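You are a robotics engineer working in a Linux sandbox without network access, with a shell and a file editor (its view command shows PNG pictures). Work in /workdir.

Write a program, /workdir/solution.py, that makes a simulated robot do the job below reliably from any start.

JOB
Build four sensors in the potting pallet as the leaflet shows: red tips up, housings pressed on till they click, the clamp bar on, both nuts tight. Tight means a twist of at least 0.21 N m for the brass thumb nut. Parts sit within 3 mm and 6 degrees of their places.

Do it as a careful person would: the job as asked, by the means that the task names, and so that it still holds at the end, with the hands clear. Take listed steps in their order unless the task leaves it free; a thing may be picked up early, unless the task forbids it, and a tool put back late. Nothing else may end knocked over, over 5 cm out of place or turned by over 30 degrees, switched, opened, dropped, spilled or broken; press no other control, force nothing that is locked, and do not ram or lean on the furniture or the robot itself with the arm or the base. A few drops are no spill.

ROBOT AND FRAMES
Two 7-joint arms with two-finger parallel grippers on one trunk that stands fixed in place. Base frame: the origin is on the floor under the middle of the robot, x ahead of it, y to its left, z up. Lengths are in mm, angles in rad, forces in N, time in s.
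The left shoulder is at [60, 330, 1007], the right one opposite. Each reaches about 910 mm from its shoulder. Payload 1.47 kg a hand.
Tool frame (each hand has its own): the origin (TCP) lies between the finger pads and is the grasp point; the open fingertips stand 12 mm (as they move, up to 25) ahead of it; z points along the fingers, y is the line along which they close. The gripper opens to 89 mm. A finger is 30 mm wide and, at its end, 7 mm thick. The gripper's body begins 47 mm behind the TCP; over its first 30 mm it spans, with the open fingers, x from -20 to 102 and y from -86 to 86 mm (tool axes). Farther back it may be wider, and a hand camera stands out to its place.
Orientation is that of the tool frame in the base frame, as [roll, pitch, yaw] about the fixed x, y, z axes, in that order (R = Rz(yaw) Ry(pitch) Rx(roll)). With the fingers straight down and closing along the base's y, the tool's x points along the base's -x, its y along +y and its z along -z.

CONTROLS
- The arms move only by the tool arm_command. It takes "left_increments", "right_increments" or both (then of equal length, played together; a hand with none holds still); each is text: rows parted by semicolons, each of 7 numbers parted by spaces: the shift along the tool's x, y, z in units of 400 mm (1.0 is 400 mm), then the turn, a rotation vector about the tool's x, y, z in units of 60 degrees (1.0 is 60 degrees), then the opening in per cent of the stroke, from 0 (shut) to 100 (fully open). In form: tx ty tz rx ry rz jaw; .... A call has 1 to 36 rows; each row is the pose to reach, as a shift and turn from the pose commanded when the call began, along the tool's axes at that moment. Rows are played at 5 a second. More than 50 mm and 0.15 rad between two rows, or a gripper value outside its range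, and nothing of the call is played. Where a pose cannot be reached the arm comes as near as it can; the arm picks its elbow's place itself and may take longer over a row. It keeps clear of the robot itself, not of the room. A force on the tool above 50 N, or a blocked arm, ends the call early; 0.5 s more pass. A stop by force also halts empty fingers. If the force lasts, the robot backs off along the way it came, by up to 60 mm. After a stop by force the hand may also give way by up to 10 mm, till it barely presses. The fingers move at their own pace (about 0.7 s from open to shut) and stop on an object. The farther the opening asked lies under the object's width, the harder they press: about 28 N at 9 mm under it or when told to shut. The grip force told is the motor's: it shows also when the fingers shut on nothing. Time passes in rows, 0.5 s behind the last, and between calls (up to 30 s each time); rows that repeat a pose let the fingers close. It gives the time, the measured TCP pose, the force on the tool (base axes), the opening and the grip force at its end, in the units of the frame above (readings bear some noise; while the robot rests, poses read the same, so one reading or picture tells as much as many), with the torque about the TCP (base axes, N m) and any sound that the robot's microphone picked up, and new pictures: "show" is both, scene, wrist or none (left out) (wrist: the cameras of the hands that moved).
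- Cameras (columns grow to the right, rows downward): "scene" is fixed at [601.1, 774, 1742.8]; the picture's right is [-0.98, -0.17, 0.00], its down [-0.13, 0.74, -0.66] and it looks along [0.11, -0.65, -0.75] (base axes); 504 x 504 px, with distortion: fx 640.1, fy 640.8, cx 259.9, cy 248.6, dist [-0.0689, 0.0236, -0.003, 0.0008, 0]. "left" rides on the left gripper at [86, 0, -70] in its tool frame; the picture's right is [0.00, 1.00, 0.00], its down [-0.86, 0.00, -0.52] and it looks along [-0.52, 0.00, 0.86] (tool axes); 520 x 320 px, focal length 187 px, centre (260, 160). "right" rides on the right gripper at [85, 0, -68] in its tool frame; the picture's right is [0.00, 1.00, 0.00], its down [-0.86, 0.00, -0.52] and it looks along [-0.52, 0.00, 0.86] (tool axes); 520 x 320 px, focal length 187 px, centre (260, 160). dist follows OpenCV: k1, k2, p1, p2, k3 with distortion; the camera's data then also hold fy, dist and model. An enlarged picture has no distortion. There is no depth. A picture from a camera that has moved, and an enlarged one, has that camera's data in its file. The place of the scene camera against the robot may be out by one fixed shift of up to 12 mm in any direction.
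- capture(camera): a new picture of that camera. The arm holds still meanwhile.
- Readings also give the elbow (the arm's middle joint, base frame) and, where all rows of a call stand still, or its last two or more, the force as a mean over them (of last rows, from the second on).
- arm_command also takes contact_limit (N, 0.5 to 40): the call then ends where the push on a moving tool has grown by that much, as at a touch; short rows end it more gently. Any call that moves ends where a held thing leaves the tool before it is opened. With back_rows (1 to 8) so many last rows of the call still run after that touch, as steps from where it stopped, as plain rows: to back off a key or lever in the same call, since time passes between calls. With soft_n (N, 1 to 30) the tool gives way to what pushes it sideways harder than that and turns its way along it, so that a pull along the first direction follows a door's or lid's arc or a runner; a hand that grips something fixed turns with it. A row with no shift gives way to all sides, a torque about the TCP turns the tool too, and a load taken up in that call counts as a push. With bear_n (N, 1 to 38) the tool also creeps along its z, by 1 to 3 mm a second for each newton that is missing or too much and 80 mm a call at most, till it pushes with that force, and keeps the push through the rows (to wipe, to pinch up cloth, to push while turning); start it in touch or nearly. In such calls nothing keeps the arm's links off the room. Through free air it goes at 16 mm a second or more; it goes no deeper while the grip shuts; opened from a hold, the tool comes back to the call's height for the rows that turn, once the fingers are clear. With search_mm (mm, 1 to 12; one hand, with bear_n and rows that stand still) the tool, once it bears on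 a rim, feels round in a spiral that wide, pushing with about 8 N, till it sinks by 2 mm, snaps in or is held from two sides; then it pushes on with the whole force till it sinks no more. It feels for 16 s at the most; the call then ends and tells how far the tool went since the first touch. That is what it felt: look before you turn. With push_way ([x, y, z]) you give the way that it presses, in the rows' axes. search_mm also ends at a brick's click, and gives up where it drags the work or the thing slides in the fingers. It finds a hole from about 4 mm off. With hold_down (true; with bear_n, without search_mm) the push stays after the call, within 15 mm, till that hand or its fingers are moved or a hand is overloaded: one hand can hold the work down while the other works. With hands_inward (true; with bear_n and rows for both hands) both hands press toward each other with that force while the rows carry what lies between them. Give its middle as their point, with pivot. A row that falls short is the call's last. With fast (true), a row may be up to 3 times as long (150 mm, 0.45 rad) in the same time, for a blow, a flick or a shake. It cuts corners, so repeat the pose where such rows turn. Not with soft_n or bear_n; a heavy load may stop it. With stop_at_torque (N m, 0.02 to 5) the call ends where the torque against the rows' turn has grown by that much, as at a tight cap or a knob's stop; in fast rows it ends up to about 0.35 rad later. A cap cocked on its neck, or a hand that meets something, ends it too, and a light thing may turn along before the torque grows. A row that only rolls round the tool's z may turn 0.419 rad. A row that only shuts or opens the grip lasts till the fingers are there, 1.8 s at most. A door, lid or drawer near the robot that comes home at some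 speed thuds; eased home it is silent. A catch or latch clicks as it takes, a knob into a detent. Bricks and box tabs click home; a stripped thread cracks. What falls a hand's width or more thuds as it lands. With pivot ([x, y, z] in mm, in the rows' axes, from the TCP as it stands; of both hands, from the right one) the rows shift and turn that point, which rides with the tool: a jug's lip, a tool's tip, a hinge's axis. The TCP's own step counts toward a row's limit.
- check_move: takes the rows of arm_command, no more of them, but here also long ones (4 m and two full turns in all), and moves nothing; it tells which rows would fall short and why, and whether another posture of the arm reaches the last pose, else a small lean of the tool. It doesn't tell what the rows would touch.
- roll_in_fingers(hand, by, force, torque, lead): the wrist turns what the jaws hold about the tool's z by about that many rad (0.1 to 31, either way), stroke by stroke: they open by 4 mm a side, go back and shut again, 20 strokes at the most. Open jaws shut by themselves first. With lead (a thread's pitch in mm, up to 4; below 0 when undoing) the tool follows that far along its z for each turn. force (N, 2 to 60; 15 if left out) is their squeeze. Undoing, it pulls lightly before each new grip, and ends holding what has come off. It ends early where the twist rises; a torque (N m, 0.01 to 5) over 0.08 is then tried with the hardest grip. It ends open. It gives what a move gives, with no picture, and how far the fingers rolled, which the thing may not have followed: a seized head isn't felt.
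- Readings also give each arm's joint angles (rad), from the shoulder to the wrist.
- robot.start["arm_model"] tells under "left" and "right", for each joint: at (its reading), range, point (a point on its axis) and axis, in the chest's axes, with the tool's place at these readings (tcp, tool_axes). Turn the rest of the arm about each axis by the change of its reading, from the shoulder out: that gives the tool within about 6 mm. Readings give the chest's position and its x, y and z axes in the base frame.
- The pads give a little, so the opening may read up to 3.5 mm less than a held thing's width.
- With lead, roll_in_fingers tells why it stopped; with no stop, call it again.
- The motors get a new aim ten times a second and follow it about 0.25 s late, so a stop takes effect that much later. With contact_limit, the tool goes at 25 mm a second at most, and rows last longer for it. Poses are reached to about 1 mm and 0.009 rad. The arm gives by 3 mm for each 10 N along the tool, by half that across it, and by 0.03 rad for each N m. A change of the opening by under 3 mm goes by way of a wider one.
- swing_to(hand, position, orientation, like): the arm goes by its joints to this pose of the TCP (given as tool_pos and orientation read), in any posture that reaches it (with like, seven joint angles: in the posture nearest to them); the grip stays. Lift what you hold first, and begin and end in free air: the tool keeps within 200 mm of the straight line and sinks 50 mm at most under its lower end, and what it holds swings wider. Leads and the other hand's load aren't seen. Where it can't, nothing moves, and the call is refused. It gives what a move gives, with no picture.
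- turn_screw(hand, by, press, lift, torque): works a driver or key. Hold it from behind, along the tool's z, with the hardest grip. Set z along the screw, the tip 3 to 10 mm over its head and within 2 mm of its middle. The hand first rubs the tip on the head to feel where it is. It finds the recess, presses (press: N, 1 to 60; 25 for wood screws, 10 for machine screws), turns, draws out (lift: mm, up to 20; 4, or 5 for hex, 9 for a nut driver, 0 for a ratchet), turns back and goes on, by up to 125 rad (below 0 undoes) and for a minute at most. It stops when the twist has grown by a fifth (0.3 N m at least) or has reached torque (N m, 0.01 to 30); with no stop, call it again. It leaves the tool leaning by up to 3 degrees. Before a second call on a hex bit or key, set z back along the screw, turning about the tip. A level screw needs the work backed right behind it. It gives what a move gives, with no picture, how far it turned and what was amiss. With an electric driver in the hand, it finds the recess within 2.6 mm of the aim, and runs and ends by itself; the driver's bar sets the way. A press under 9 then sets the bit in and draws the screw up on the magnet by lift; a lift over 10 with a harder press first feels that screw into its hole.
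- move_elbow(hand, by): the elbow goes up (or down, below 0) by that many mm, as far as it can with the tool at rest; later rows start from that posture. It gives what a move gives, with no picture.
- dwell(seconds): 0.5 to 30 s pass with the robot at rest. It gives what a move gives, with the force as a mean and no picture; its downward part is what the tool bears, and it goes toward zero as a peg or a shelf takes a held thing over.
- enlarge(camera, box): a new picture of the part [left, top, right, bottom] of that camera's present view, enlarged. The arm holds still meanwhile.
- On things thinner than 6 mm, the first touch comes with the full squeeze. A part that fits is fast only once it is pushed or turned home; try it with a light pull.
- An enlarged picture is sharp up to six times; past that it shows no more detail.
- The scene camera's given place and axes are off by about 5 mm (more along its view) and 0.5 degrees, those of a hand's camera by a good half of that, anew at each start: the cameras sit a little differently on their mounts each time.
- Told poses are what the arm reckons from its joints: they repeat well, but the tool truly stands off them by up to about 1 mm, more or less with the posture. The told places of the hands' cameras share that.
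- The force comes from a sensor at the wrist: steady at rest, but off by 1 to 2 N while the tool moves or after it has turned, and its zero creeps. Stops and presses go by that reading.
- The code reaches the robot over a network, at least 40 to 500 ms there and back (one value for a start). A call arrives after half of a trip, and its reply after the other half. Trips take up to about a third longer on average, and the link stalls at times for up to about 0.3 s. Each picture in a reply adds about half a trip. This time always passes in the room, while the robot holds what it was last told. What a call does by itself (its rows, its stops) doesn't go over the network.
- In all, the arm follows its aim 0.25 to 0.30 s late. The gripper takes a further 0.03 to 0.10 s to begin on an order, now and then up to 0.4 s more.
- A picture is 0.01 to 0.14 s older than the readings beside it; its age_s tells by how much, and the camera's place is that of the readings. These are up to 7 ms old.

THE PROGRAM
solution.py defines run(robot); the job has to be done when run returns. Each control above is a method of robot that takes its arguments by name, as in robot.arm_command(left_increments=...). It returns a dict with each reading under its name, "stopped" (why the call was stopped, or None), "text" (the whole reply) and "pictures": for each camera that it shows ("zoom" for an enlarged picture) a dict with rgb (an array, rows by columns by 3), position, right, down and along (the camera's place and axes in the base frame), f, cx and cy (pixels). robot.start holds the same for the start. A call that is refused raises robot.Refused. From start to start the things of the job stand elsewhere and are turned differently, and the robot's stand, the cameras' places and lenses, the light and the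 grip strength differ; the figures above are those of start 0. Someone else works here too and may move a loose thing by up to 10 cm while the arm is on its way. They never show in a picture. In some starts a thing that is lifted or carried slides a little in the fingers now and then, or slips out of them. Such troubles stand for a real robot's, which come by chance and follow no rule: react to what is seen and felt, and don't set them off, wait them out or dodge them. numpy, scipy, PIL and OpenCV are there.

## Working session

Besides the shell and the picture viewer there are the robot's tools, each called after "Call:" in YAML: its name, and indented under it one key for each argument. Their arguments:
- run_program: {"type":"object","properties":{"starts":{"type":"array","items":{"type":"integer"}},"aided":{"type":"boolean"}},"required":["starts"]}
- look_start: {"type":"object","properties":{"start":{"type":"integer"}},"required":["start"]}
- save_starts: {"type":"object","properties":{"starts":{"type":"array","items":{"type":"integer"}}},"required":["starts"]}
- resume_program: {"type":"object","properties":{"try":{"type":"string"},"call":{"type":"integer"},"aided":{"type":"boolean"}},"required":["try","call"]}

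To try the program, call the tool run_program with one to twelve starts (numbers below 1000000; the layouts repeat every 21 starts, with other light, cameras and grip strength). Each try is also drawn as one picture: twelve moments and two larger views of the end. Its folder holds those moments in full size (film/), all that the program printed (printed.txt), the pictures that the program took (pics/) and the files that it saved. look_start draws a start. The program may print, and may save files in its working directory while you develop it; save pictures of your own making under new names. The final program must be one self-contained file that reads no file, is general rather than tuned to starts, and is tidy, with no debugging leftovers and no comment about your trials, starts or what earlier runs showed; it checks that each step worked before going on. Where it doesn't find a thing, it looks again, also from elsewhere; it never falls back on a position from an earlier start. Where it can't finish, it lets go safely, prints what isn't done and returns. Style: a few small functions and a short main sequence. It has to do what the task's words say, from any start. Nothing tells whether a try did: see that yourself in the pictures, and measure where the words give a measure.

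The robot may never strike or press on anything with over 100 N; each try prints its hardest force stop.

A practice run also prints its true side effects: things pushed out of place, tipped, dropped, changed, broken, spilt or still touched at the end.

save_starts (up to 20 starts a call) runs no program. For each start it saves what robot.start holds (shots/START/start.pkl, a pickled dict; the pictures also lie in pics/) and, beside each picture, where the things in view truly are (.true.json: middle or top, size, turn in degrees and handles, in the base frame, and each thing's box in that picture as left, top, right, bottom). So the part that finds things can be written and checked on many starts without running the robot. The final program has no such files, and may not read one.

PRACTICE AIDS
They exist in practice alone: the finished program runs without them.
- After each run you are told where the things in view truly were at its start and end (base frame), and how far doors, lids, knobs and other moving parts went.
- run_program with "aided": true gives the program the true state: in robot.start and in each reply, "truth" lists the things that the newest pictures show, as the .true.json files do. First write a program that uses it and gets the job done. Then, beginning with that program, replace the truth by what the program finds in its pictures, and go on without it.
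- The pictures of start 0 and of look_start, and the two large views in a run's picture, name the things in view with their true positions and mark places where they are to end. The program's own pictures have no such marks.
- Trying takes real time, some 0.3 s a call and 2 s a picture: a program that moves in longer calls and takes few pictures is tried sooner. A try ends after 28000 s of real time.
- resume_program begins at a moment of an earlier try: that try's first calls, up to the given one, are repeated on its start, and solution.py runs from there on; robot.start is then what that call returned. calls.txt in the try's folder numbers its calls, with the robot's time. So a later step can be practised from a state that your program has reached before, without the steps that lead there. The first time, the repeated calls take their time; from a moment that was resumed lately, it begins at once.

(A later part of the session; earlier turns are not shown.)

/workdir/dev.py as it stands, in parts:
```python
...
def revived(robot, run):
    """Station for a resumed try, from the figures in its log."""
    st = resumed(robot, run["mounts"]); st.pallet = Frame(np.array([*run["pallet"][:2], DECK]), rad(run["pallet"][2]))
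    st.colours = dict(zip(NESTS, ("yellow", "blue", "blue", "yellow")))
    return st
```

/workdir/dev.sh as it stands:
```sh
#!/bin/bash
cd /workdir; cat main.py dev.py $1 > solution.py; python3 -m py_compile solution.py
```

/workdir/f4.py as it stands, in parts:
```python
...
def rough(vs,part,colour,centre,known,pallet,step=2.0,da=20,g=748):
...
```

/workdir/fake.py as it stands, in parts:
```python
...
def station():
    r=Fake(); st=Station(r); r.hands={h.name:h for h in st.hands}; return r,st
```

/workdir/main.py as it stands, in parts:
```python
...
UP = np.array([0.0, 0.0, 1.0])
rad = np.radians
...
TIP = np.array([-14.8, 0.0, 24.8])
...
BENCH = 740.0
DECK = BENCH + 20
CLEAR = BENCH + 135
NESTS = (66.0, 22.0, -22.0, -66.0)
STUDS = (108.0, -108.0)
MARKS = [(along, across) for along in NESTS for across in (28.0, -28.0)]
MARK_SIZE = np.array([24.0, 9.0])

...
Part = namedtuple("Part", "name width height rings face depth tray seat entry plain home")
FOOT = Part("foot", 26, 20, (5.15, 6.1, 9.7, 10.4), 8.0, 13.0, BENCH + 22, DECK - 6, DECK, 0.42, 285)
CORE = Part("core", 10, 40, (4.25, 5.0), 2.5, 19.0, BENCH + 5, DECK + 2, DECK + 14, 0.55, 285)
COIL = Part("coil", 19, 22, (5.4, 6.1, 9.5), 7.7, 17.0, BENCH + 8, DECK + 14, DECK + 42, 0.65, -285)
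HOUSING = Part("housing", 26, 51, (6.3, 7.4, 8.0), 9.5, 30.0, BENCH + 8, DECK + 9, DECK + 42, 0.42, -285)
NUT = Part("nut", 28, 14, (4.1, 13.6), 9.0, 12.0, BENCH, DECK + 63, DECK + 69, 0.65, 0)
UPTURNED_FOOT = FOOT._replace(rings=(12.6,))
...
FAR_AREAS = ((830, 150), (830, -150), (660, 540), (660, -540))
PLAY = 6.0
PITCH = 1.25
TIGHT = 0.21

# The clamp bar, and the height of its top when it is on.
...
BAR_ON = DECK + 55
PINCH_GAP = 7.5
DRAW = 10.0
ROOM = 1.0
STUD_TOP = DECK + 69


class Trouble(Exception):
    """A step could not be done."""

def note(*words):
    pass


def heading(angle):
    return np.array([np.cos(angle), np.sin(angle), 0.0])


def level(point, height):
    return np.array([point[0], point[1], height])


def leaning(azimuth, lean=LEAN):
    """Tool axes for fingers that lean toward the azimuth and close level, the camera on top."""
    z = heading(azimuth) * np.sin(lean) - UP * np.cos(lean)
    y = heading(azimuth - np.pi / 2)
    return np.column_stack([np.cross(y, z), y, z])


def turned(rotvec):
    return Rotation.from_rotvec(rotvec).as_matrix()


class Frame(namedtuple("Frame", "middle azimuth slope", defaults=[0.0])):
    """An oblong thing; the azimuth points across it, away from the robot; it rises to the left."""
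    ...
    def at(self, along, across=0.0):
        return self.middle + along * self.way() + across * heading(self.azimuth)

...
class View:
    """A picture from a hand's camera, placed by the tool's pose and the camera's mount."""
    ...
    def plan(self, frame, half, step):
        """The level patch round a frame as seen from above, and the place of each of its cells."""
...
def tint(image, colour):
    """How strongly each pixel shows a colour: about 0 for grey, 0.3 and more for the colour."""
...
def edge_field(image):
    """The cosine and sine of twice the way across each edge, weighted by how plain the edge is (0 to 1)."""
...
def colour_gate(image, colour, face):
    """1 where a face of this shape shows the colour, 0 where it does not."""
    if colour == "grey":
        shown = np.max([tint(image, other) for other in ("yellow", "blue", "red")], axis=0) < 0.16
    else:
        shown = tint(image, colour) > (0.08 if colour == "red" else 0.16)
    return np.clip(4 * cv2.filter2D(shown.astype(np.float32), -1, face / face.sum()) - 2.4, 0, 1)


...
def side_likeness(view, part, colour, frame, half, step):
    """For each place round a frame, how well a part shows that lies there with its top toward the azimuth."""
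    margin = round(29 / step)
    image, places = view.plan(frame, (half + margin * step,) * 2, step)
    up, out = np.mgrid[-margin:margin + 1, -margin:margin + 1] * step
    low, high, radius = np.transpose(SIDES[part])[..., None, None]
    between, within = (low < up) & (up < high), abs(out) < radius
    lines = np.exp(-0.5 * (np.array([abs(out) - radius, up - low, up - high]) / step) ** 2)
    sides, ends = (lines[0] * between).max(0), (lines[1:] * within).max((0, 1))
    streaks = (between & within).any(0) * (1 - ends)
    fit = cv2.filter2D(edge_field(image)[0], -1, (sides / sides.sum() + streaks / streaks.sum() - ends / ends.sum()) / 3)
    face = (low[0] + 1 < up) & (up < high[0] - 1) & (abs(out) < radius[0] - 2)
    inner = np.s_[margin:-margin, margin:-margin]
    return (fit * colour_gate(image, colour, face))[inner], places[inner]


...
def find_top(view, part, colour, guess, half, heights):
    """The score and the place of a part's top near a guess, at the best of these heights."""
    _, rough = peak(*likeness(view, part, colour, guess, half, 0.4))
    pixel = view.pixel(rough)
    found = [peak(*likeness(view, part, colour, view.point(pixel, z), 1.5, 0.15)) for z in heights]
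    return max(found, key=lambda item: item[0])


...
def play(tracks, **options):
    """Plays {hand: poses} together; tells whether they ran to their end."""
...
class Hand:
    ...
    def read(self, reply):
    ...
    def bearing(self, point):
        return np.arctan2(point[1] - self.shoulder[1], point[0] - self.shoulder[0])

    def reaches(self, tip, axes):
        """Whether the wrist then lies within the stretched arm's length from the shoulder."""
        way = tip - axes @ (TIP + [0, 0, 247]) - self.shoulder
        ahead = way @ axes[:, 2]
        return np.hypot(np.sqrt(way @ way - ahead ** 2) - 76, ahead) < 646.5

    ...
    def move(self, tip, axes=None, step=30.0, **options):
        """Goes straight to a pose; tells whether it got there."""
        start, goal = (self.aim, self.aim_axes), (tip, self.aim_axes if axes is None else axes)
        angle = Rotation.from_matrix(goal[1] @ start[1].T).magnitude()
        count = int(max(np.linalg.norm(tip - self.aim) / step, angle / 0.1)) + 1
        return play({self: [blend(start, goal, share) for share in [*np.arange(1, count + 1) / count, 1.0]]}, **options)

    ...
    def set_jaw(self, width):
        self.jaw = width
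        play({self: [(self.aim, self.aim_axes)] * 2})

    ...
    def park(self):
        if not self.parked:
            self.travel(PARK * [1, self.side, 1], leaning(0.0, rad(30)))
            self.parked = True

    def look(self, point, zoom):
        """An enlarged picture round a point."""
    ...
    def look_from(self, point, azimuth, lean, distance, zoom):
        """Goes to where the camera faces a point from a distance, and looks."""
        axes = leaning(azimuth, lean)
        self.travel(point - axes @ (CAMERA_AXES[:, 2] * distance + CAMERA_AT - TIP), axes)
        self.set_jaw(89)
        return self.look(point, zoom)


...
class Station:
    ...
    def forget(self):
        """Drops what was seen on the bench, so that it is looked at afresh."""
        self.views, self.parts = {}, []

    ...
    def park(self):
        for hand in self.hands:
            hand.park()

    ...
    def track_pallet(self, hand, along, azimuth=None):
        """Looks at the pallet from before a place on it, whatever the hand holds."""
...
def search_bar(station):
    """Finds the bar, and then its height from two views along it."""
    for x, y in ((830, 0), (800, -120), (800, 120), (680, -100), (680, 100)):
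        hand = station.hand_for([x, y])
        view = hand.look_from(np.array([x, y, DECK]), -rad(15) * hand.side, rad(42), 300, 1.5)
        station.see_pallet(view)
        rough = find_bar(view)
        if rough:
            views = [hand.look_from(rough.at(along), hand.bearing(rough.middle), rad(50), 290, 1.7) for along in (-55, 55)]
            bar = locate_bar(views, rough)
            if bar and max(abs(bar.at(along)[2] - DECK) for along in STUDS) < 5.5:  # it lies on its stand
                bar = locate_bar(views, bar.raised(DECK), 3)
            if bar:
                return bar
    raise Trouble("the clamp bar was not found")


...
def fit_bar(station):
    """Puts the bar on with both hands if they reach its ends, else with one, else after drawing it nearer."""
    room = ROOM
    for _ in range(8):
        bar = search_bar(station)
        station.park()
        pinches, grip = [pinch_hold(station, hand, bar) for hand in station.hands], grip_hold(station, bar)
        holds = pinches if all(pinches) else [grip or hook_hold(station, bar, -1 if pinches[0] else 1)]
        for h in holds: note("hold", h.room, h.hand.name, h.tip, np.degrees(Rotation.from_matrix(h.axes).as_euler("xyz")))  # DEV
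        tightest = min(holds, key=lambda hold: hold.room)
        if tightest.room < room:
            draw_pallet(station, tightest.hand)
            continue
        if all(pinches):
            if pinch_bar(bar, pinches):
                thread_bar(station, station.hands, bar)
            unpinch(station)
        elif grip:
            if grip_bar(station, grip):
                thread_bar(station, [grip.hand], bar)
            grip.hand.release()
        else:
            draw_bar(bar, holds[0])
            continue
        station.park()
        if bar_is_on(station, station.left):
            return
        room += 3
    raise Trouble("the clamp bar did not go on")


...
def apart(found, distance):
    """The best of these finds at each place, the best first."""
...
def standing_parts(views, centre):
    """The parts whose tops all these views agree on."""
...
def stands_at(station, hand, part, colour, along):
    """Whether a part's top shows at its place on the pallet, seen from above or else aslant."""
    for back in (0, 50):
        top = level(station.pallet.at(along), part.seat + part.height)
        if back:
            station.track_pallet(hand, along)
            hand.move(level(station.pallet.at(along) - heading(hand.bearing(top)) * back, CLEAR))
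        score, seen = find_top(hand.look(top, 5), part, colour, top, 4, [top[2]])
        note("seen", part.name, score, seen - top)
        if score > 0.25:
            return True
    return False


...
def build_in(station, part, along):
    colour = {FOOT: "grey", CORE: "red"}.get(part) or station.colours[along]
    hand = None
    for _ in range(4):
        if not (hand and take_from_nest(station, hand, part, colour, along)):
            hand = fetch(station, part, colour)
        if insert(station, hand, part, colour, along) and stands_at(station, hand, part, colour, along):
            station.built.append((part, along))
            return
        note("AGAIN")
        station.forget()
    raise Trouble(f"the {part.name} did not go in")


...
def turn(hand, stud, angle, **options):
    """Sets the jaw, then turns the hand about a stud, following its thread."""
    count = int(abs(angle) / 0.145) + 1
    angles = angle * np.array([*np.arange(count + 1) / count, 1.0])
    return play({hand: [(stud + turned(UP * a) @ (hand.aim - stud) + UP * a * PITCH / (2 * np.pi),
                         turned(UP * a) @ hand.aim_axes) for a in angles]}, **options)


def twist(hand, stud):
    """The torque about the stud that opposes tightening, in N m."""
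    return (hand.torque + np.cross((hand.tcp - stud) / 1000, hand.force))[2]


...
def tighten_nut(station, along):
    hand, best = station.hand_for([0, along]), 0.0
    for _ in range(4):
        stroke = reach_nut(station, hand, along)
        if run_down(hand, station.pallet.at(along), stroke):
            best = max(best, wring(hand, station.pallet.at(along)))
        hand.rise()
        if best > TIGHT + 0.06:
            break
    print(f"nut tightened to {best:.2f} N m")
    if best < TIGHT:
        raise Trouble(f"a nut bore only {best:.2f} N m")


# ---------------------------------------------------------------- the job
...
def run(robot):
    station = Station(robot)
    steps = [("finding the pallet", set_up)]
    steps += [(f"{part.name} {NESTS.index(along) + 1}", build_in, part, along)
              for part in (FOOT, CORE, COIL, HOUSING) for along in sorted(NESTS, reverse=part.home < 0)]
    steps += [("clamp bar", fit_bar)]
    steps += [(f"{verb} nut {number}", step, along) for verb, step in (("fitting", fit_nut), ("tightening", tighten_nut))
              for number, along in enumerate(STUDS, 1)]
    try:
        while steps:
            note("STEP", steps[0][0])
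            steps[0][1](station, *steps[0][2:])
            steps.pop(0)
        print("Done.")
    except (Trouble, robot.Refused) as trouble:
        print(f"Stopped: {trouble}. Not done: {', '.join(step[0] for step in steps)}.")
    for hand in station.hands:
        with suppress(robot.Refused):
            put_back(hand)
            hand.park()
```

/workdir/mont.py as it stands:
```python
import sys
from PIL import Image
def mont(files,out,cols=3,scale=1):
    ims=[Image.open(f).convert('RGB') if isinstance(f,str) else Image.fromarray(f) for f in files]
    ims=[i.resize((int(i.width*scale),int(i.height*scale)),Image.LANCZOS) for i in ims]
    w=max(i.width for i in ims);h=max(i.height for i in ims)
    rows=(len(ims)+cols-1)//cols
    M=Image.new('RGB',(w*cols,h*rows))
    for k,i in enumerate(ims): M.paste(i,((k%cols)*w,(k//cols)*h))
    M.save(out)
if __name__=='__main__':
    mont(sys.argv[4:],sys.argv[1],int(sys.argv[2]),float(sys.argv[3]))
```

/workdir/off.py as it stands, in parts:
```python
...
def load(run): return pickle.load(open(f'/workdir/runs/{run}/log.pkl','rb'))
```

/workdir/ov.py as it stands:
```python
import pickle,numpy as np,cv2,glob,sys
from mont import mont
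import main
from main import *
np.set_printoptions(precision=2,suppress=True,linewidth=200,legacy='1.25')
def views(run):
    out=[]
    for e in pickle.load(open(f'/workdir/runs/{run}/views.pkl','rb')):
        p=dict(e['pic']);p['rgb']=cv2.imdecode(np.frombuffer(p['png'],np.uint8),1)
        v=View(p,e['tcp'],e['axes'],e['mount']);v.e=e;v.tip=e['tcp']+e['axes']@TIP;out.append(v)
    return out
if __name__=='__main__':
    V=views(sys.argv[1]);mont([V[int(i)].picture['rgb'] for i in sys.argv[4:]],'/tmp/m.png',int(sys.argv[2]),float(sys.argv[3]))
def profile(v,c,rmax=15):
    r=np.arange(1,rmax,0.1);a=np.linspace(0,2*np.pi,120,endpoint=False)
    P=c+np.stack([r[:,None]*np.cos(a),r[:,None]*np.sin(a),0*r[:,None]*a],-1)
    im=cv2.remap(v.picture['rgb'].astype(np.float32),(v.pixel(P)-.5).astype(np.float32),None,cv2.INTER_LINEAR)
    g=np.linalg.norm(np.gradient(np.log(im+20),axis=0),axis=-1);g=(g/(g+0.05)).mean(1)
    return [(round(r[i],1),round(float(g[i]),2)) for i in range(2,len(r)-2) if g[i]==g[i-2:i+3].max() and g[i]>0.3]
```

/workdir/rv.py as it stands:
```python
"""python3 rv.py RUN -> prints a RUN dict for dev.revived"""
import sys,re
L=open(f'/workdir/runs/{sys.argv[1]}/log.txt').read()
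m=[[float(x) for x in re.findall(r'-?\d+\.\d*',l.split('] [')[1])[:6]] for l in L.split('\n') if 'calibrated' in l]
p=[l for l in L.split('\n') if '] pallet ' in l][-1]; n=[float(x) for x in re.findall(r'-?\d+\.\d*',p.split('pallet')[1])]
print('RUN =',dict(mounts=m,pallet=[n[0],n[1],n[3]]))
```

```bash
cd /workdir && sed -i 's/(0.08 if colour == "red" else 0.16)/(0.045 if colour == "red" else 0.16)/' main.py && cat > e4.py <<'E'
from ov import *
import re,os,collections
from multiprocessing import Pool
PARTS={p.name:p for p in (FOOT,CORE,COIL,HOUSING,NUT)}
def one(run):
    E=pickle.load(open(run+'/views.pkl','rb')); res=[]; colour=None
    for l in open(run+'/log.txt'):
        m=re.search(r' v(\d+)\] (pick|in hand|seen) (\w+) (grey|red|yellow|blue|brass)? ?(-?[\d.]+) \[([^\]]*)\]',l)
        if not m: continue
        e=E[int(m[1])]; p=dict(e['pic']);p['rgb']=cv2.imdecode(np.frombuffer(p['png'],np.uint8),1)
        v=View(p,e['tcp'],e['axes'],e['mount']); part=PARTS[m[3]]; colour=m[4] or colour; vec=np.array(m[6].split(),float)
        top=vec if m[2]=='pick' else e['point']+vec
        if float(m[5])<0.02: continue
        im,pl=v.plan(Frame(top,0.0),(14,14),0.3); r=np.linalg.norm(pl-top,axis=-1); face=abs(r-part.face)<0.6
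        if colour=='grey': t=-np.percentile(np.max([tint(im,c) for c in ('yellow','blue','red')],0)[face|(abs(r-2)<1)],85)
        else: t=np.percentile(tint(im,colour)[face],15)
        res.append(((m[2],m[3],colour),round(float(t),3),float(m[5]),run[5:]))
    return res
runs=[r for r in sorted(glob.glob('runs/0[234][0-9]_start*')) if r[5:8] in ('021','023','034','038','041')]
D=collections.defaultdict(list)
for res in Pool(4).map(one,runs):
    for k,t,s,r in res: D[k].append((t,s,r))
for k in sorted(D,key=lambda k:(k[1],k[2],k[0])):
    a=sorted(D[k]); b=sorted(D[k],key=lambda x:x[1])
    print(k,len(a),'tint',[(x[0],x[2][-7:]) for x in a[:2]],'med',a[len(a)//2][0],'| score',[x[1] for x in b[:5]],b[len(b)//2][1])
E
nproc; time python3 e4.py
```

```text
2
('in hand', 'coil', 'blue') 52 tint [(0.194, 'start24'), (0.195, 'start24')] med 0.239 | score [0.59, 0.6, 0.6, 0.61, 0.61] 0.62
('pick', 'coil', 'blue') 52 tint [(0.295, '_start6'), (0.307, 'start23')] med 0.339 | score [0.53, 0.53, 0.53, 0.54, 0.54] 0.56
('seen', 'coil', 'blue') 52 tint [(0.301, 'start29'), (0.303, 'start23')] med 0.337 | score [0.59, 0.59, 0.59, 0.6, 0.61] 0.68
('in hand', 'coil', 'yellow') 52 tint [(0.24, 'start10'), (0.247, 'start10')] med 0.286 | score [0.47, 0.58, 0.6, 0.61, 0.61] 0.63
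('pick', 'coil', 'yellow') 53 tint [(0.359, 'start12'), (0.359, 'start12')] med 0.413 | score [0.39, 0.58, 0.58, 0.59, 0.59] 0.62
('seen', 'coil', 'yellow') 52 tint [(0.376, 'start12'), (0.376, 'start28')] med 0.418 | score [0.56, 0.56, 0.57, 0.58, 0.58] 0.7
('in hand', 'core', 'red') 116 tint [(0.073, 'start31'), (0.074, 'start31')] med 0.114 | score [0.04, 0.1, 0.14, 0.15, 0.19] 0.62
('pick', 'core', 'red') 112 tint [(0.273, 'start12'), (0.277, 'start31')] med 0.342 | score [0.47, 0.47, 0.47, 0.47, 0.47] 0.53
('seen', 'core', 'red') 106 tint [(0.319, '_start7'), (0.331, '_start7')] med 0.407 | score [0.45, 0.45, 0.46, 0.46, 0.46] 0.51
('in hand', 'foot', 'grey') 121 tint [(-0.07, 'start24'), (-0.068, 'start24')] med -0.036 | score [0.56, 0.57, 0.58, 0.58, 0.58] 0.64
('pick', 'foot', 'grey') 128 tint [(-0.078, 'start24'), (-0.075, 'start24')] med -0.039 | score [0.12, 0.13, 0.13, 0.14, 0.3] 0.46
('seen', 'foot', 'grey') 112 tint [(-0.085, 'start24'), (-0.085, 'start24')] med -0.046 | score [0.29, 0.31, 0.31, 0.32, 0.32] 0.37
('in hand', 'housing', 'blue') 49 tint [(0.181, 'start29'), (0.189, 'start29')] med 0.224 | score [0.54, 0.54, 0.55, 0.55, 0.55] 0.58
('pick', 'housing', 'blue') 62 tint [(0.293, '_start6'), (0.296, '_start6')] med 0.351 | score [0.34, 0.35, 0.35, 0.35, 0.36] 0.4
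('seen', 'housing', 'blue') 49 tint [(-0.016, '_start6'), (0.096, '_start8')] med 0.34 | score [0.03, 0.26, 0.3, 0.32, 0.32] 0.37
('in hand', 'housing', 'yellow') 54 tint [(0.24, 'start18'), (0.24, 'start10')] med 0.274 | score [0.57, 0.57, 0.59, 0.6, 0.6] 0.64
('pick', 'housing', 'yellow') 52 tint [(0.37, 'start12'), (0.377, '_start6')] med 0.419 | score [0.36, 0.36, 0.37, 0.37, 0.38] 0.41
('seen', 'housing', 'yellow') 48 tint [(0.159, '_start6'), (0.172, '_start9')] med 0.415 | score [0.31, 0.31, 0.32, 0.32, 0.34] 0.4
('in hand', 'nut', 'brass') 24 tint [(0.216, 'start27'), (0.217, 'start28')] med 0.26 | score [0.59, 0.6, 0.61, 0.62, 0.62] 0.65
('pick', 'nut', 'brass') 24 tint [(0.218, 'start27'), (0.218, 'start28')] med 0.258 | score [0.7, 0.71, 0.71, 0.73, 0.73] 0.76
('seen', 'nut', 'brass') 24 tint [(0.221, 'start27'), (0.222, 'start28')] med 0.258 | score [0.6, 0.61, 0.61, 0.62, 0.62] 0.65
('in hand', 'nut', 'yellow') 17 tint [(0.009, 'start12'), (0.064, 'start16')] med 0.2 | score [0.06, 0.15, 0.17, 0.18, 0.22] 0.49
('pick', 'nut', 'yellow') 18 tint [(0.168, 'start13'), (0.209, 'start11')] med 0.243 | score [0.38, 0.39, 0.42, 0.42, 0.47] 0.49
('seen', 'nut', 'yellow') 14 tint [(0.223, 'start11'), (0.223, 'start12')] med 0.254 | score [0.27, 0.31, 0.33, 0.33, 0.46] 0.54
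real	0m7.251s
user	0m13.439s
sys	0m0.475s
```

```bash
cd /workdir && sed -i 's/(0.045 if colour == "red" else 0.16)/(0.045 if colour == "red" else 0.13)/' main.py && cat > e5.py <<'E'
from ov import *
import re,os,collections
from multiprocessing import Pool
def one(run):
    E=pickle.load(open(run+'/views.pkl','rb')); res=collections.defaultdict(list)
    for i,e in enumerate(E):
        k=e['by']
        if k=='look_from': k='cal' if i<13 else 'far'
        if k not in('cal','far','pinch_bar','thread_bar','<listcomp>'): continue
        im=cv2.imdecode(np.frombuffer(e['pic']['png'],np.uint8),1).astype(np.float32)
        t=cv2.GaussianBlur(tint(im,'red'),(0,0),1.0); m=cv2.erode((t>0.1).astype(np.uint8),np.ones((5,5)))>0
        if m.sum()>1500: res[k].append(np.percentile(t[m],[10,50]))
    return run[5:],{k:np.min(v,0).round(2) for k,v in res.items()}
runs=[r for r in sorted(glob.glob('runs/0[234][0-9]_start*')) if r[5:8] in ('021','023','034','038','041')]
for r in Pool(2).map(one,runs): print(*r)
E
python3 e5.py
```

```text
021_start10 {'cal': array([0.38, 0.46])}
021_start6 {'cal': array([0.36, 0.45])}
021_start7 {'cal': array([0.37, 0.44])}
021_start8 {'cal': array([0.34, 0.44]), 'far': array([0.37, 0.47]), 'thread_bar': array([0.35, 0.44])}
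021_start9 {'cal': array([0.4 , 0.44]), 'far': array([0.37, 0.46]), 'thread_bar': array([0.43, 0.47])}
023_start11 {'cal': array([0.34, 0.44]), 'far': array([0.31, 0.45]), 'thread_bar': array([0.27, 0.38])}
023_start12 {'cal': array([0.37, 0.45]), 'far': array([0.28, 0.39]), 'thread_bar': array([0.28, 0.39])}
023_start13 {'cal': array([0.37, 0.45]), 'far': array([0.31, 0.46]), 'thread_bar': array([0.32, 0.41])}
023_start14 {'cal': array([0.39, 0.45])}
023_start15 {'cal': array([0.39, 0.46]), 'far': array([0.35, 0.46]), 'thread_bar': array([0.33, 0.42])}
023_start16 {'cal': array([0.35, 0.45]), 'far': array([0.31, 0.46]), 'thread_bar': array([0.3 , 0.41])}
023_start19 {'cal': array([0.38, 0.46]), 'far': array([0.32, 0.47]), 'thread_bar': array([0.28, 0.39])}
034_start17 {'cal': array([0.37, 0.45]), 'far': array([0.37, 0.46]), 'thread_bar': array([0.3 , 0.41])}
034_start18 {'cal': array([0.37, 0.46]), 'far': array([0.39, 0.46]), 'thread_bar': array([0.32, 0.43])}
034_start20 {'cal': array([0.3 , 0.43]), 'far': array([0.3 , 0.45])}
034_start33 {'cal': array([0.39, 0.46]), 'far': array([0.31, 0.46])}
034_start34 {'cal': array([0.4 , 0.48]), 'far': array([0.32, 0.48]), 'thread_bar': array([0.35, 0.44])}
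034_start35 {'cal': array([0.38, 0.45]), 'far': array([0.33, 0.46]), 'thread_bar': array([0.38, 0.45])}
038_start22 {'cal': array([0.33, 0.45])}
038_start23 {'cal': array([0.36, 0.46]), 'far': array([0.38, 0.47]), 'pinch_bar': array([0.37, 0.44]), 'thread_bar': array([0.27, 0.4 ])}
038_start24 {'cal': array([0.31, 0.46]), 'far': array([0.37, 0.47]), 'pinch_bar': array([0.34, 0.42]), 'thread_bar': array([0.26, 0.38])}
038_start25 {'cal': array([0.39, 0.45]), 'far': array([0.32, 0.46]), 'pinch_bar': array([0.36, 0.43]), 'thread_bar': array([0.32, 0.43])}
038_start30 {'cal': array([0.37, 0.43]), 'far': array([0.33, 0.45]), 'thread_bar': array([0.43, 0.46])}
038_start41 {'cal': array([0.31, 0.44])}
041_start26 {'cal': array([0.38, 0.46]), 'far': array([0.31, 0.46]), 'pinch_bar': array([0.34, 0.43]), 'thread_bar': array([0.25, 0.38])}
041_start27 {'cal': array([0.37, 0.44]), 'far': array([0.38, 0.44]), 'pinch_bar': array([0.35, 0.41]), 'thread_bar': array([0.29, 0.39])}
041_start28 {'cal': array([0.35, 0.44]), 'far': array([0.37, 0.46]), 'pinch_bar': array([0.36, 0.43]), 'thread_bar': array([0.3 , 0.41])}
041_start29 {'cal': array([0.36, 0.46]), 'far': array([0.36, 0.48]), 'pinch_bar': array([0.39, 0.46]), 'thread_bar': array([0.35, 0.45])}
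041_start31 {'cal': array([0.37, 0.45])}
```

```bash
cd /workdir && python3 rv.py 041_start28; grep -n "STEP\|] pallet" runs/041_start28/log.txt | tail -24 | cut -c1-120; cat > t17.py <<'E'
RUN = RUNDICT
def sweep(hand, stud, way, n=22, step=1.5):
    zero, tw = twist(hand, stud), []
    hand.set_jaw(0)
    for _ in range(n):
        turn(hand, stud, way * rad(step)); tw.append(twist(hand, stud) - zero)
    note("sweep", way, zero, np.array(tw), hand.opening, hand.squeeze)
    hand.set_jaw(38)
def pose(st, hand, along, lean, off):
    stud = level(st.pallet.at(along), BAR_ON + 2); az = hand.bearing(stud) + rad(off)
    back = min(4.7 / np.tan(max(rad(lean), 1e-3)), 14.5)
    tip, axes = stud - heading(az) * back, leaning(az, rad(lean))
    note("pose", lean, off, hand.reaches(tip + UP * 10, axes))
    hand.jaw = 38
    hand.move(level(hand.aim, CLEAR - 30)); hand.move(level(tip, CLEAR - 30), axes); note("down", hand.move(tip, step=5, contact_limit=8))
    return stud
def trial(robot):
    st = revived(robot, RUN); st.built = [(HOUSING, a) for a in NESTS]
    hand, along = st.left, 108.
    st.right.park(); st.track_pallet(hand, along)
    stud = pose(st, hand, along, 20, 50)
    start = hand.aim, hand.aim_axes
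    for slow in (0, 1):
      for limit in (0.24, 0.28, 0.32, 0.38, 0.45):
        hand.set_jaw(0)
        if slow:
            angles = -rad(np.arange(1, 33) * 1.25)
            free = play({hand: [(stud + turned(UP * a) @ (hand.aim - stud), turned(UP * a) @ hand.aim_axes) for a in angles]}, stop_at_torque=limit)
        else: free = turn(hand, stud, -rad(45), stop_at_torque=limit)
        angle = Rotation.from_matrix(start[1] @ hand.aim_axes.T).as_rotvec()[2]
        note("limit", slow, limit, free, np.degrees(angle), twist(hand, stud))
        hand.jaw = 38; turn(hand, stud, angle); hand.move(*start)
        if free: break
    st.track_pallet(hand, along)
    stud = pose(st, hand, along, 20, 40); sweep(hand, stud, -1); sweep(hand, stud, 1)
    stud = pose(st, hand, along, 20, 40); sweep(hand, stud, -1, 30)
    st.track_pallet(hand, along)
    for lean in (10, 2):
        stud = pose(st, hand, along, lean, 40); sweep(hand, stud, -1)
    st.track_pallet(hand, along)
    st.park()
E
sed -i "s/^RUN = RUNDICT/$(python3 rv.py 041_start28)/" t17.py; ./dev.sh t17.py
```

```text
RUN = {'mounts': [[4.87, 0.85, -5.59, -0.17, 0.24, -0.31], [-2.86, -3.34, 3.07, -0.18, 0.28, 0.65]], 'pallet': [723.39, 17.98, -1.46]}
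110:[388 t650 v74] pallet 4 [726.84  18.53 760.  ] 0.70 0.27
118:[400 t671 v76] STEP housing 4
121:[413 t690 v78] pallet 4 [727.37  18.79 760.  ] 0.67 0.35
126:[422 t707 v80] STEP clamp bar
127:[428 t717 v81] pallet 4 [729.08  17.   760.  ] 0.88 0.17
138:[457 t763 v87] pallet 8 [729.77  17.09 760.  ] 0.87 0.35
139:[457 t763 v87] pallet 8 [728.59  18.59 760.  ] 0.64 0.61
145:[475 t799 v90] pallet 4 [729.6   17.35 760.  ] 0.83 0.11
147:[475 t799 v90] STEP fitting nut 1
153:[496 t847 v95] pallet 4 [729.63  18.15 760.  ] 0.85 0.16
157:[510 t869 v98] pallet 4 [729.59  17.19 760.  ] 0.82 0.14
179:[553 t1040 v98] STEP fitting nut 2
184:[574 t1082 v101] pallet 4 [727.51  19.06 760.  ] 0.76 0.06
188:[588 t1102 v104] pallet 4 [726.79  20.67 760.  ] 0.79 0.35
209:[630 t1274 v104] STEP tightening nut 1
210:[634 t1281 v105] pallet 4 [727.63  16.49 760.  ] -0.03 0.20
214:[670 t1333 v106] pallet 4 [728.46  17.55 760.  ] 0.03 0.08
218:[706 t1384 v107] pallet 4 [728.2   16.92 760.  ] 0.02 0.13
224:[745 t1440 v108] pallet 4 [728.11  17.1  760.  ] -0.11 0.10
228:[779 t1490 v108] STEP tightening nut 2
229:[783 t1495 v109] pallet 4 [726.58  18.85 760.  ] -0.21 0.12
233:[819 t1548 v110] pallet 4 [724.9   18.74 760.  ] -0.37 0.32
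238:[857 t1610 v111] pallet 4 [724.47  17.24 760.  ] -1.16 0.36
244:[896 t1671 v112] pallet 4 [723.39  17.98 760.  ] -1.46 0.20
```

Call:
resume_program:
  try: "041_start28"
  call: 779

```text
start 28: the program ran to its end; ended at 1755 s after 177 calls; force stops 0; side effects: none; picture: runs/042_start28/film.png
truly, at the start (base frame, mm): potting pallet middle [729.0, 18.0, 784.0], turned -89.0 degrees; sensor foot middle [679.0, 357.0, 772.0], turned -72.0 degrees; red-tipped core middle [624.0, 339.0, 765.0], turned -72.0 degrees; yellow coil middle [625.0, -237.0, 759.0], turned -99.0 degrees; sensor foot middle [693.0, 315.0, 772.0], turned -72.0 degrees; red-tipped core middle [638.0, 297.0, 765.0], turned -72.0 degrees; blue coil middle [632.0, -193.0, 759.0], turned -99.0 degrees; sensor foot middle [707.0, 274.0, 772.0], turned -72.0 degrees; red-tipped core middle [652.0, 255.0, 765.0], turned -72.0 degrees; blue coil middle [612.0, -324.0, 759.0], turned -99.0 degrees; sensor foot middle [721.0, 232.0, 772.0], turned -72.0 degrees; red-tipped core middle [665.0, 214.0, 765.0], turned -72.0 degrees; yellow coil middle [619.0, -280.0, 759.0], turned -99.0 degrees; clamp bar middle [841.0, 25.0, 756.0], turned -98.0 degrees; yellow sensor housing middle [670.0, -333.0, 773.0], turned -99.0 degrees; blue sensor housing middle [676.0, -289.0, 773.0], turned -99.0 degrees
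truly, at the end (base frame, mm): potting pallet middle [728.0, 18.0, 784.0], turned -90.0 degrees; sensor foot middle [728.0, -5.0, 764.0], turned -102.0 degrees; red-tipped core middle [728.0, 40.0, 782.0], turned -97.0 degrees; yellow coil middle [729.0, 84.0, 785.0], turned -77.0 degrees; sensor foot middle [728.0, -48.0, 764.0], turned -111.0 degrees; red-tipped core middle [728.0, -48.0, 782.0], turned -99.0 degrees; blue coil middle [728.0, -4.0, 785.0], turned -86.0 degrees; sensor foot middle [728.0, 40.0, 764.0], turned -86.0 degrees; red-tipped core middle [729.0, 84.0, 782.0], turned -85.0 degrees; blue coil middle [728.0, 40.0, 785.0], turned -71.0 degrees; sensor foot middle [729.0, 84.0, 764.0], turned -74.0 degrees; red-tipped core middle [728.0, -5.0, 782.0], turned -88.0 degrees; yellow coil middle [728.0, -48.0, 785.0], turned -87.0 degrees; clamp bar middle [728.0, 18.0, 811.0], turned -90.0 degrees; yellow sensor housing middle [729.0, 84.0, 794.0], turned -68.0 degrees; blue sensor housing middle [728.0, 40.0, 794.0], turned -84.0 degrees
```

```bash
cd /workdir; cut -c1-260 runs/042_start28/log.txt
```

```text
[4 t1494 v0] pallet 4 [728.2  17.2 760. ] -0.01 0.10
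[4 t1494 v0] pose 20 50 True
[7 t1501 v0] down True
[9 t1504 v0]   >> arm_command stopped in row 5 (left hand): the torque grew by the amount asked; the commanded pose is now the measured one
[9 t1504 v0] limit 0 0.24 False 18.87 -0.04
[13 t1511 v0] limit 0 0.28 True 45.00 -0.04
[17 t1521 v0]   >> arm_command stopped in row 17 (left hand): the torque grew by the amount asked; the commanded pose is now the measured one
[17 t1521 v0] limit 1 0.24 False 20.06 -0.04
[21 t1530 v0]   >> arm_command stopped in row 17 (left hand): the torque grew by the amount asked; the commanded pose is now the measured one
[21 t1530 v0] limit 1 0.28 False 19.41 -0.04
[25 t1543 v0] limit 1 0.32 True 40.00 0.11
[30 t1552 v1] pallet 4 [728.33  17.41 760.  ] -0.11 0.09
[30 t1552 v1] pose 20 40 True
[33 t1559 v1] down True
[56 t1588 v1] sweep -1 -0.01 [0.05 0.07 0.06 0.01 0.06 0.17 0.26 0.26 0.2  0.26 0.17 0.25 0.18 0.19 0.18 0.12 0.12 0.13 0.11 0.05 0.06 0.07] 27.50 19.10
[80 t1620 v1] sweep 1 -0.01 [-0.19 -0.19 -0.11 -0.09 -0.12 -0.09 -0.13 -0.07 -0.11  0.01 -0.07 -0.01 -0.04 -0.01  0.   -0.06 -0.16 -0.21 -0.21 -0.14 -0.18 -0.1 ] 27.50 20.30
[81 t1622 v1] pose 20 40 True
[84 t1627 v1] down True
[115 t1667 v1] sweep -1 -0.00 [-0.01  0.01  0.03  0.09  0.19  0.2   0.2   0.24  0.19  0.17  0.18  0.14  0.14  0.13  0.15  0.15  0.11  0.11  0.05  0.04  0.04  0.02  0.    0.11  0.21  0.16  0.22  0.26  0.23  0.19] 27.50 19.70
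[119 t1672 v2] pallet 4 [728.19  17.6  760.  ] -0.14 0.22
[119 t1672 v2] pose 10 40 True
[122 t1678 v2] down True
[145 t1708 v2] sweep -1 -0.00 [ 0.06 -0.02  0.01  0.09  0.14  0.2   0.23  0.28  0.29  0.23  0.16  0.18  0.17  0.11  0.12  0.15  0.12  0.12  0.08  0.05  0.07  0.04] 27.50 19.90
[146 t1709 v2] pose 2 40 True
[149 t1715 v2] down True
[172 t1745 v2] sweep -1 -0.01 [0.08 0.07 0.04 0.02 0.15 0.16 0.26 0.28 0.22 0.24 0.21 0.22 0.19 0.17 0.21 0.17 0.19 0.17 0.15 0.1  0.11 0.09] 27.50 20.00
[176 t1752 v3] pallet 4 [728.26  17.39 760.  ] -0.11 0.10
```

```bash
cd /workdir && python3 - <<'E'
s=open('main.py').read()
def rep(a,b):
    global s
    assert s.count(a)==1,(a,s.count(a)); s=s.replace(a,b)
rep("        if best > TIGHT + 0.06:\n","        if best > TIGHT + 0.04:\n")
rep('''PLAY = 6.0
PITCH = 1.25
TIGHT = 0.21
''','''PLAY = 6.0  # how much wider than a part the fingers open round it
PITCH = 1.25
TIGHT = 0.21  # N m
''')
rep('''PINCH_GAP = 7.5
DRAW = 10.0
ROOM = 1.0
STUD_TOP = DECK + 69
''','''PINCH_GAP = 7.5  # from the fingers to the bar's end before they close in
DRAW = 10.0  # how far the bar is drawn nearer at a time
''')
rep('''STUDS = (108.0, -108.0)
''','''STUDS = (108.0, -108.0)
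STUD_TOP = DECK + 69
''')
rep('''    room = ROOM
''','''    least_room = 1.0
''')
rep("if tightest.room < room:","if tightest.room < least_room:")
rep("        room += 3\n","        least_room += 3\n")
rep('NUT = Part("nut", 28, 14, (4.1, 13.6), 9.0, 12.0, BENCH, DECK + 63, DECK + 69, 0.65, 0)','NUT = Part("nut", 28, 14, (4.1, 13.6), 9.0, 12.0, BENCH, DECK + 63, STUD_TOP, 0.65, 0)')
rep('''        note("AGAIN")
        station.forget()
''','''        print(f"A {part.name} did not go in; trying again.")
        station.forget()
''')
rep('''    print(f"nut tightened to {best:.2f} N m")
    if best < TIGHT:
        raise Trouble(f"a nut bore only {best:.2f} N m")
''','''    if best < TIGHT:
        raise Trouble(f"a nut bore only {best:.2f} N m")
    print(f"Nut tightened to {best:.2f} N m.")
''')
open('main.py','w').write(s)
E
cat > strip.py <<'E'
import re
s=open('/workdir/main.py').read()
s=s.replace('def note(*words):\n    pass\n\n\n','')
s=''.join(l for l in s.splitlines(True) if not re.match(r'\s*note\(',l) and '# DEV' not in l)
a='score, seen = find_top(hand.look(top, 5), part, colour, top, 4, [top[2]])'
assert a in s; s=s.replace(a,a.replace('seen','_'))
assert 'note(' not in s
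open('/workdir/solution.py','w').write(s)
E
python3 strip.py && python3 -m py_compile solution.py && wc -l solution.py && (python3 -m pyflakes solution.py 2>&1 | head); awk 'length>120{print FILENAME": "FNR": "length}' solution.py; grep -n "open(\|pickle\|import " solution.py; python3 - <<'E'
import ast
t=ast.parse(open('/workdir/solution.py').read())
names=[n.id for n in ast.walk(t) if isinstance(n,ast.Name) and isinstance(n.ctx,ast.Load)]+[n.attr for n in ast.walk(t) if isinstance(n,ast.Attribute) and isinstance(n.ctx,ast.Load)]
for n in ast.walk(t):
    if isinstance(n,(ast.FunctionDef,ast.ClassDef)) and n.name not in names and not n.name.startswith('__'): print('unused def',n.name)
    if isinstance(n,ast.FunctionDef):
        loads={m.id for m in ast.walk(n) if isinstance(m,ast.Name) and isinstance(m.ctx,ast.Load)}
        for m in ast.walk(n):
            if isinstance(m,ast.Name) and isinstance(m.ctx,ast.Store) and m.id not in loads and m.id!='_': print('unused var',n.name,m.id)
        for a in n.args.args:
            if a.arg not in loads and a.arg!='self': print('unused arg',n.name,a.arg)
for n in t.body:
    if isinstance(n,ast.Assign):
        for x in n.targets:
            if isinstance(x,ast.Name) and x.id not in names: print('unused const',x.id)
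E
```

```text
1358 solution.py
python3.13: No module named pyflakes
solution.py: 201: 121
solution.py: 647: 123
solution.py: 1346: 121
7:from collections import namedtuple
8:from contextlib import suppress
9:from itertools import islice, product
11:import cv2
12:import numpy as np
13:from scipy.optimize import least_squares
14:from scipy.spatial.transform import Rotation
unused def run
```

```bash
cd /workdir && python3 - <<'E'
s=open('main.py').read()
def rep(a,b):
    global s
    assert s.count(a)==1,(a,s.count(a)); s=s.replace(a,b)
rep('''    fit = cv2.filter2D(edge_field(image)[0], -1, (sides / sides.sum() + streaks / streaks.sum() - ends / ends.sum()) / 3)
''','''    kernel = (sides / sides.sum() + streaks / streaks.sum() - ends / ends.sum()) / 3
    fit = cv2.filter2D(edge_field(image)[0], -1, kernel)
''')
rep('''            views = [hand.look_from(rough.at(along), hand.bearing(rough.middle), rad(50), 290, 1.7) for along in (-55, 55)]
''','''            azimuth = hand.bearing(rough.middle)
            views = [hand.look_from(rough.at(along), azimuth, rad(50), 290, 1.7) for along in (-55, 55)]
''')
rep('''    steps += [(f"{verb} nut {number}", step, along) for verb, step in (("fitting", fit_nut), ("tightening", tighten_nut))
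              for number, along in enumerate(STUDS, 1)]
''','''    steps += [(f"fitting nut {number}", fit_nut, along) for number, along in enumerate(STUDS, 1)]
    steps += [(f"tightening nut {number}", tighten_nut, along) for number, along in enumerate(STUDS, 1)]
''')
open('main.py','w').write(s)
E
python3 strip.py && python3 -m py_compile solution.py && cp main.py main_v9.py && cp solution.py final_v9.py
cat > e6.py <<'E'
from ov import *
import re
rows=pickle.load(open('/tmp/cores.pkl','rb')); out=[]
for run,e in rows:
    if run[-7:] not in ('start31','start29','start12','_start7'): continue
    p=dict(e['pic']);p['rgb']=cv2.imdecode(np.frombuffer(p['png'],np.uint8),1)
    v=View(p,e['tcp'],e['axes'],e['mount']); top=e['tcp']+e['axes']@TIP+UP*CORE.depth
    s,seen=find_top(v,CORE,'red',top,12,top[2]+np.arange(-12,9.1)); print(run[-7:],f'{s:.2f}',(seen-top).round(1),end=' | ')
print()
for run in ('041_start31','038_start24','041_start29'):
    V=views(run); S=[v for v in V if v.e['by']=='survey']; done=set()
    for a,b in zip(S[::2],S[1::2]):
        c=a.e['point']-[15,0,0]
        if tuple(c) in done: continue
        done.add(tuple(c))
        print(run,c[:2],*[f"{i.part.name[:3]}{i.colour[0]}:{i.score:.2f}@{i.top[0]:.0f},{i.top[1]:.0f}" for i in apart(list(standing_parts([a,b],c)),12)])
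    print(*[l.split('survey')[1][:330] for l in open(f'runs/{run}/log.txt') if '] survey' in l][:3],sep='')
E
time python3 e6.py
```

```text
_start7 0.60 [-0.  -0.3 -4. ] | _start7 0.63 [-0.3 -0.2 -5. ] | _start7 0.62 [-0.7  0.  -3. ] | _start7 0.62 [-0.4 -0.2 -3. ] | start12 0.62 [-0.5 -0.5 -5. ] | start12 0.64 [-0.9 -0.3 -8. ] | start12 0.65 [-0.3 -0.5 -4. ] | start12 0.64 [-0.5 -0.6 -3. ] | start29 0.59 [ 0.1 -0.1 -3. ] | start29 0.60 [-0.   0.2 -2. ] | start29 0.62 [-0.3  0.1 -3. ] | start29 0.52 [ 0.2  0.1 -3. ] | start31 0.61 [-0.5  0.4 -3. ] | start31 0.61 [-0.2  0.2 -3. ] | start31 0.64 [-0.2  0.4 -3. ] | start31 0.65 [-0.2  0.4 -3. ] | start31 0.64 [-0.6  0.4 -2. ] | start31 0.61 [-0.4  0.6 -3. ] | start31 0.65 [-0.3  0.4 -2. ] | start31 0.64 [-0.3  0.3 -4. ] | start31 0.63 [ 0.1  0.1 -3. ] | start31 0.65 [ 0.1  0.2 -2. ] | start31 0.65 [ 0.1  0.2 -3. ] | start31 0.66 [-0.5  0.5 -2. ] | 
041_start31 [680. 285.] foog:1.32@638,359 foog:1.19@661,322 foog:1.16@710,249 corr:1.14@662,218 corr:1.08@637,254 corr:1.07@589,328 corr:1.05@613,291 foog:1.04@686,285 foog:0.54@718,99
 (680, 285) foog:1.32@638,359,762 foog:1.19@661,322,762 foog:1.16@710,249,762 corr:1.14@662,218,745 corr:1.08@637,254,745 corr:1.07@589,328,745 corr:1.05@613,291,745 foog:1.04@686,285,762 foog:0.54@718,99,762
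 (680, 285) foog:1.29@618,329,762 corr:1.16@662,218,745 corr:1.07@638,254,745 corr:1.06@590,328,745 corr:1.05@614,291,745 foog:1.03@686,285,762 foog:0.96@710,249,762 foog:0.58@718,99,762 foog:0.51@800,159,740
 (680, 285) corr:1.11@661,216,745 corr:1.08@589,328,745 corr:1.06@613,291,745 corr:1.05@637,254,745

038_start24 [680. 285.] corr:1.13@707,306 corr:1.11@682,222 corr:1.11@695,264 corr:1.09@719,348 foog:1.08@738,206 foog:1.08@750,247 foog:1.06@762,290 foog:1.04@774,332 foog:0.52@744,98
038_start24 [ 680. -285.] houy:1.47@717,-303 houy:1.31@655,-188 houb:1.27@696,-264 coib:1.14@603,-215 coib:1.13@666,-331 coiy:1.12@624,-253 houb:1.09@675,-227 coiy:1.09@645,-292
038_start24 [610.   0.] houy:1.38@751,83 nutb:1.13@601,-75 nutb:1.05@588,70
 (680, 285) corr:1.13@707,306,745 corr:1.11@682,222,745 corr:1.11@695,264,745 corr:1.09@719,348,745 foog:1.08@738,206,762 foog:1.08@750,247,762 foog:1.06@762,290,762 foog:1.04@774,332,762 foog:0.52@744,98,762
 (680, -285) houy:1.47@717,-303,748 houb:1.27@696,-265,748 houy:1.22@655,-189,748 coib:1.14@603,-215,748 coib:1.13@666,-331,748 coiy:1.12@624,-253,748 houb:1.09@675,-227,748 coiy:1.09@645,-292,748
 (610, 0) nutb:1.13@601,-75,740 nutb:1.05@588,70,740

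041_start29 [680. 285.] corr:1.15@655,305 corr:1.10@680,220 corr:1.09@643,346 corr:1.09@667,262 foog:0.97@710,320 foog:0.96@722,278 foog:0.91@736,236 foog:0.78@699,363
041_start29 [ 680. -285.] houy:1.45@784,-290 houy:1.13@702,-190 houb:1.09@757,-257 nutb:1.09@601,-111 coiy:1.08@685,-259 coib:1.05@658,-225 coiy:1.04@713,-293 coib:0.96@741,-327 houb:0.94@729,-224
041_start29 [610.   0.] houy:1.37@708,80 nutb:1.11@602,-111 nutb:1.09@594,51
 (680, 285) corr:1.15@655,305,745 corr:1.10@680,220,745 corr:1.09@643,346,745 corr:1.09@667,262,745 foog:0.97@710,320,762 foog:0.96@722,278,762 foog:0.91@736,236,762 foog:0.78@699,363,762
 (680, -285) houy:1.31@784,-290,748 nutb:1.09@601,-111,740 coiy:1.08@685,-259,748 coib:1.05@658,-225,748 coiy:1.04@713,-293,748 houb:1.02@756,-257,748 houy:1.01@702,-190,748 coib:0.96@741,-327,748 houb:0.85@729,-224,748
 (610, 0) nutb:1.11@602,-111,740 nutb:1.09@594,51,740

real	1m5.516s
user	1m5.368s
sys	0m1.651s
```

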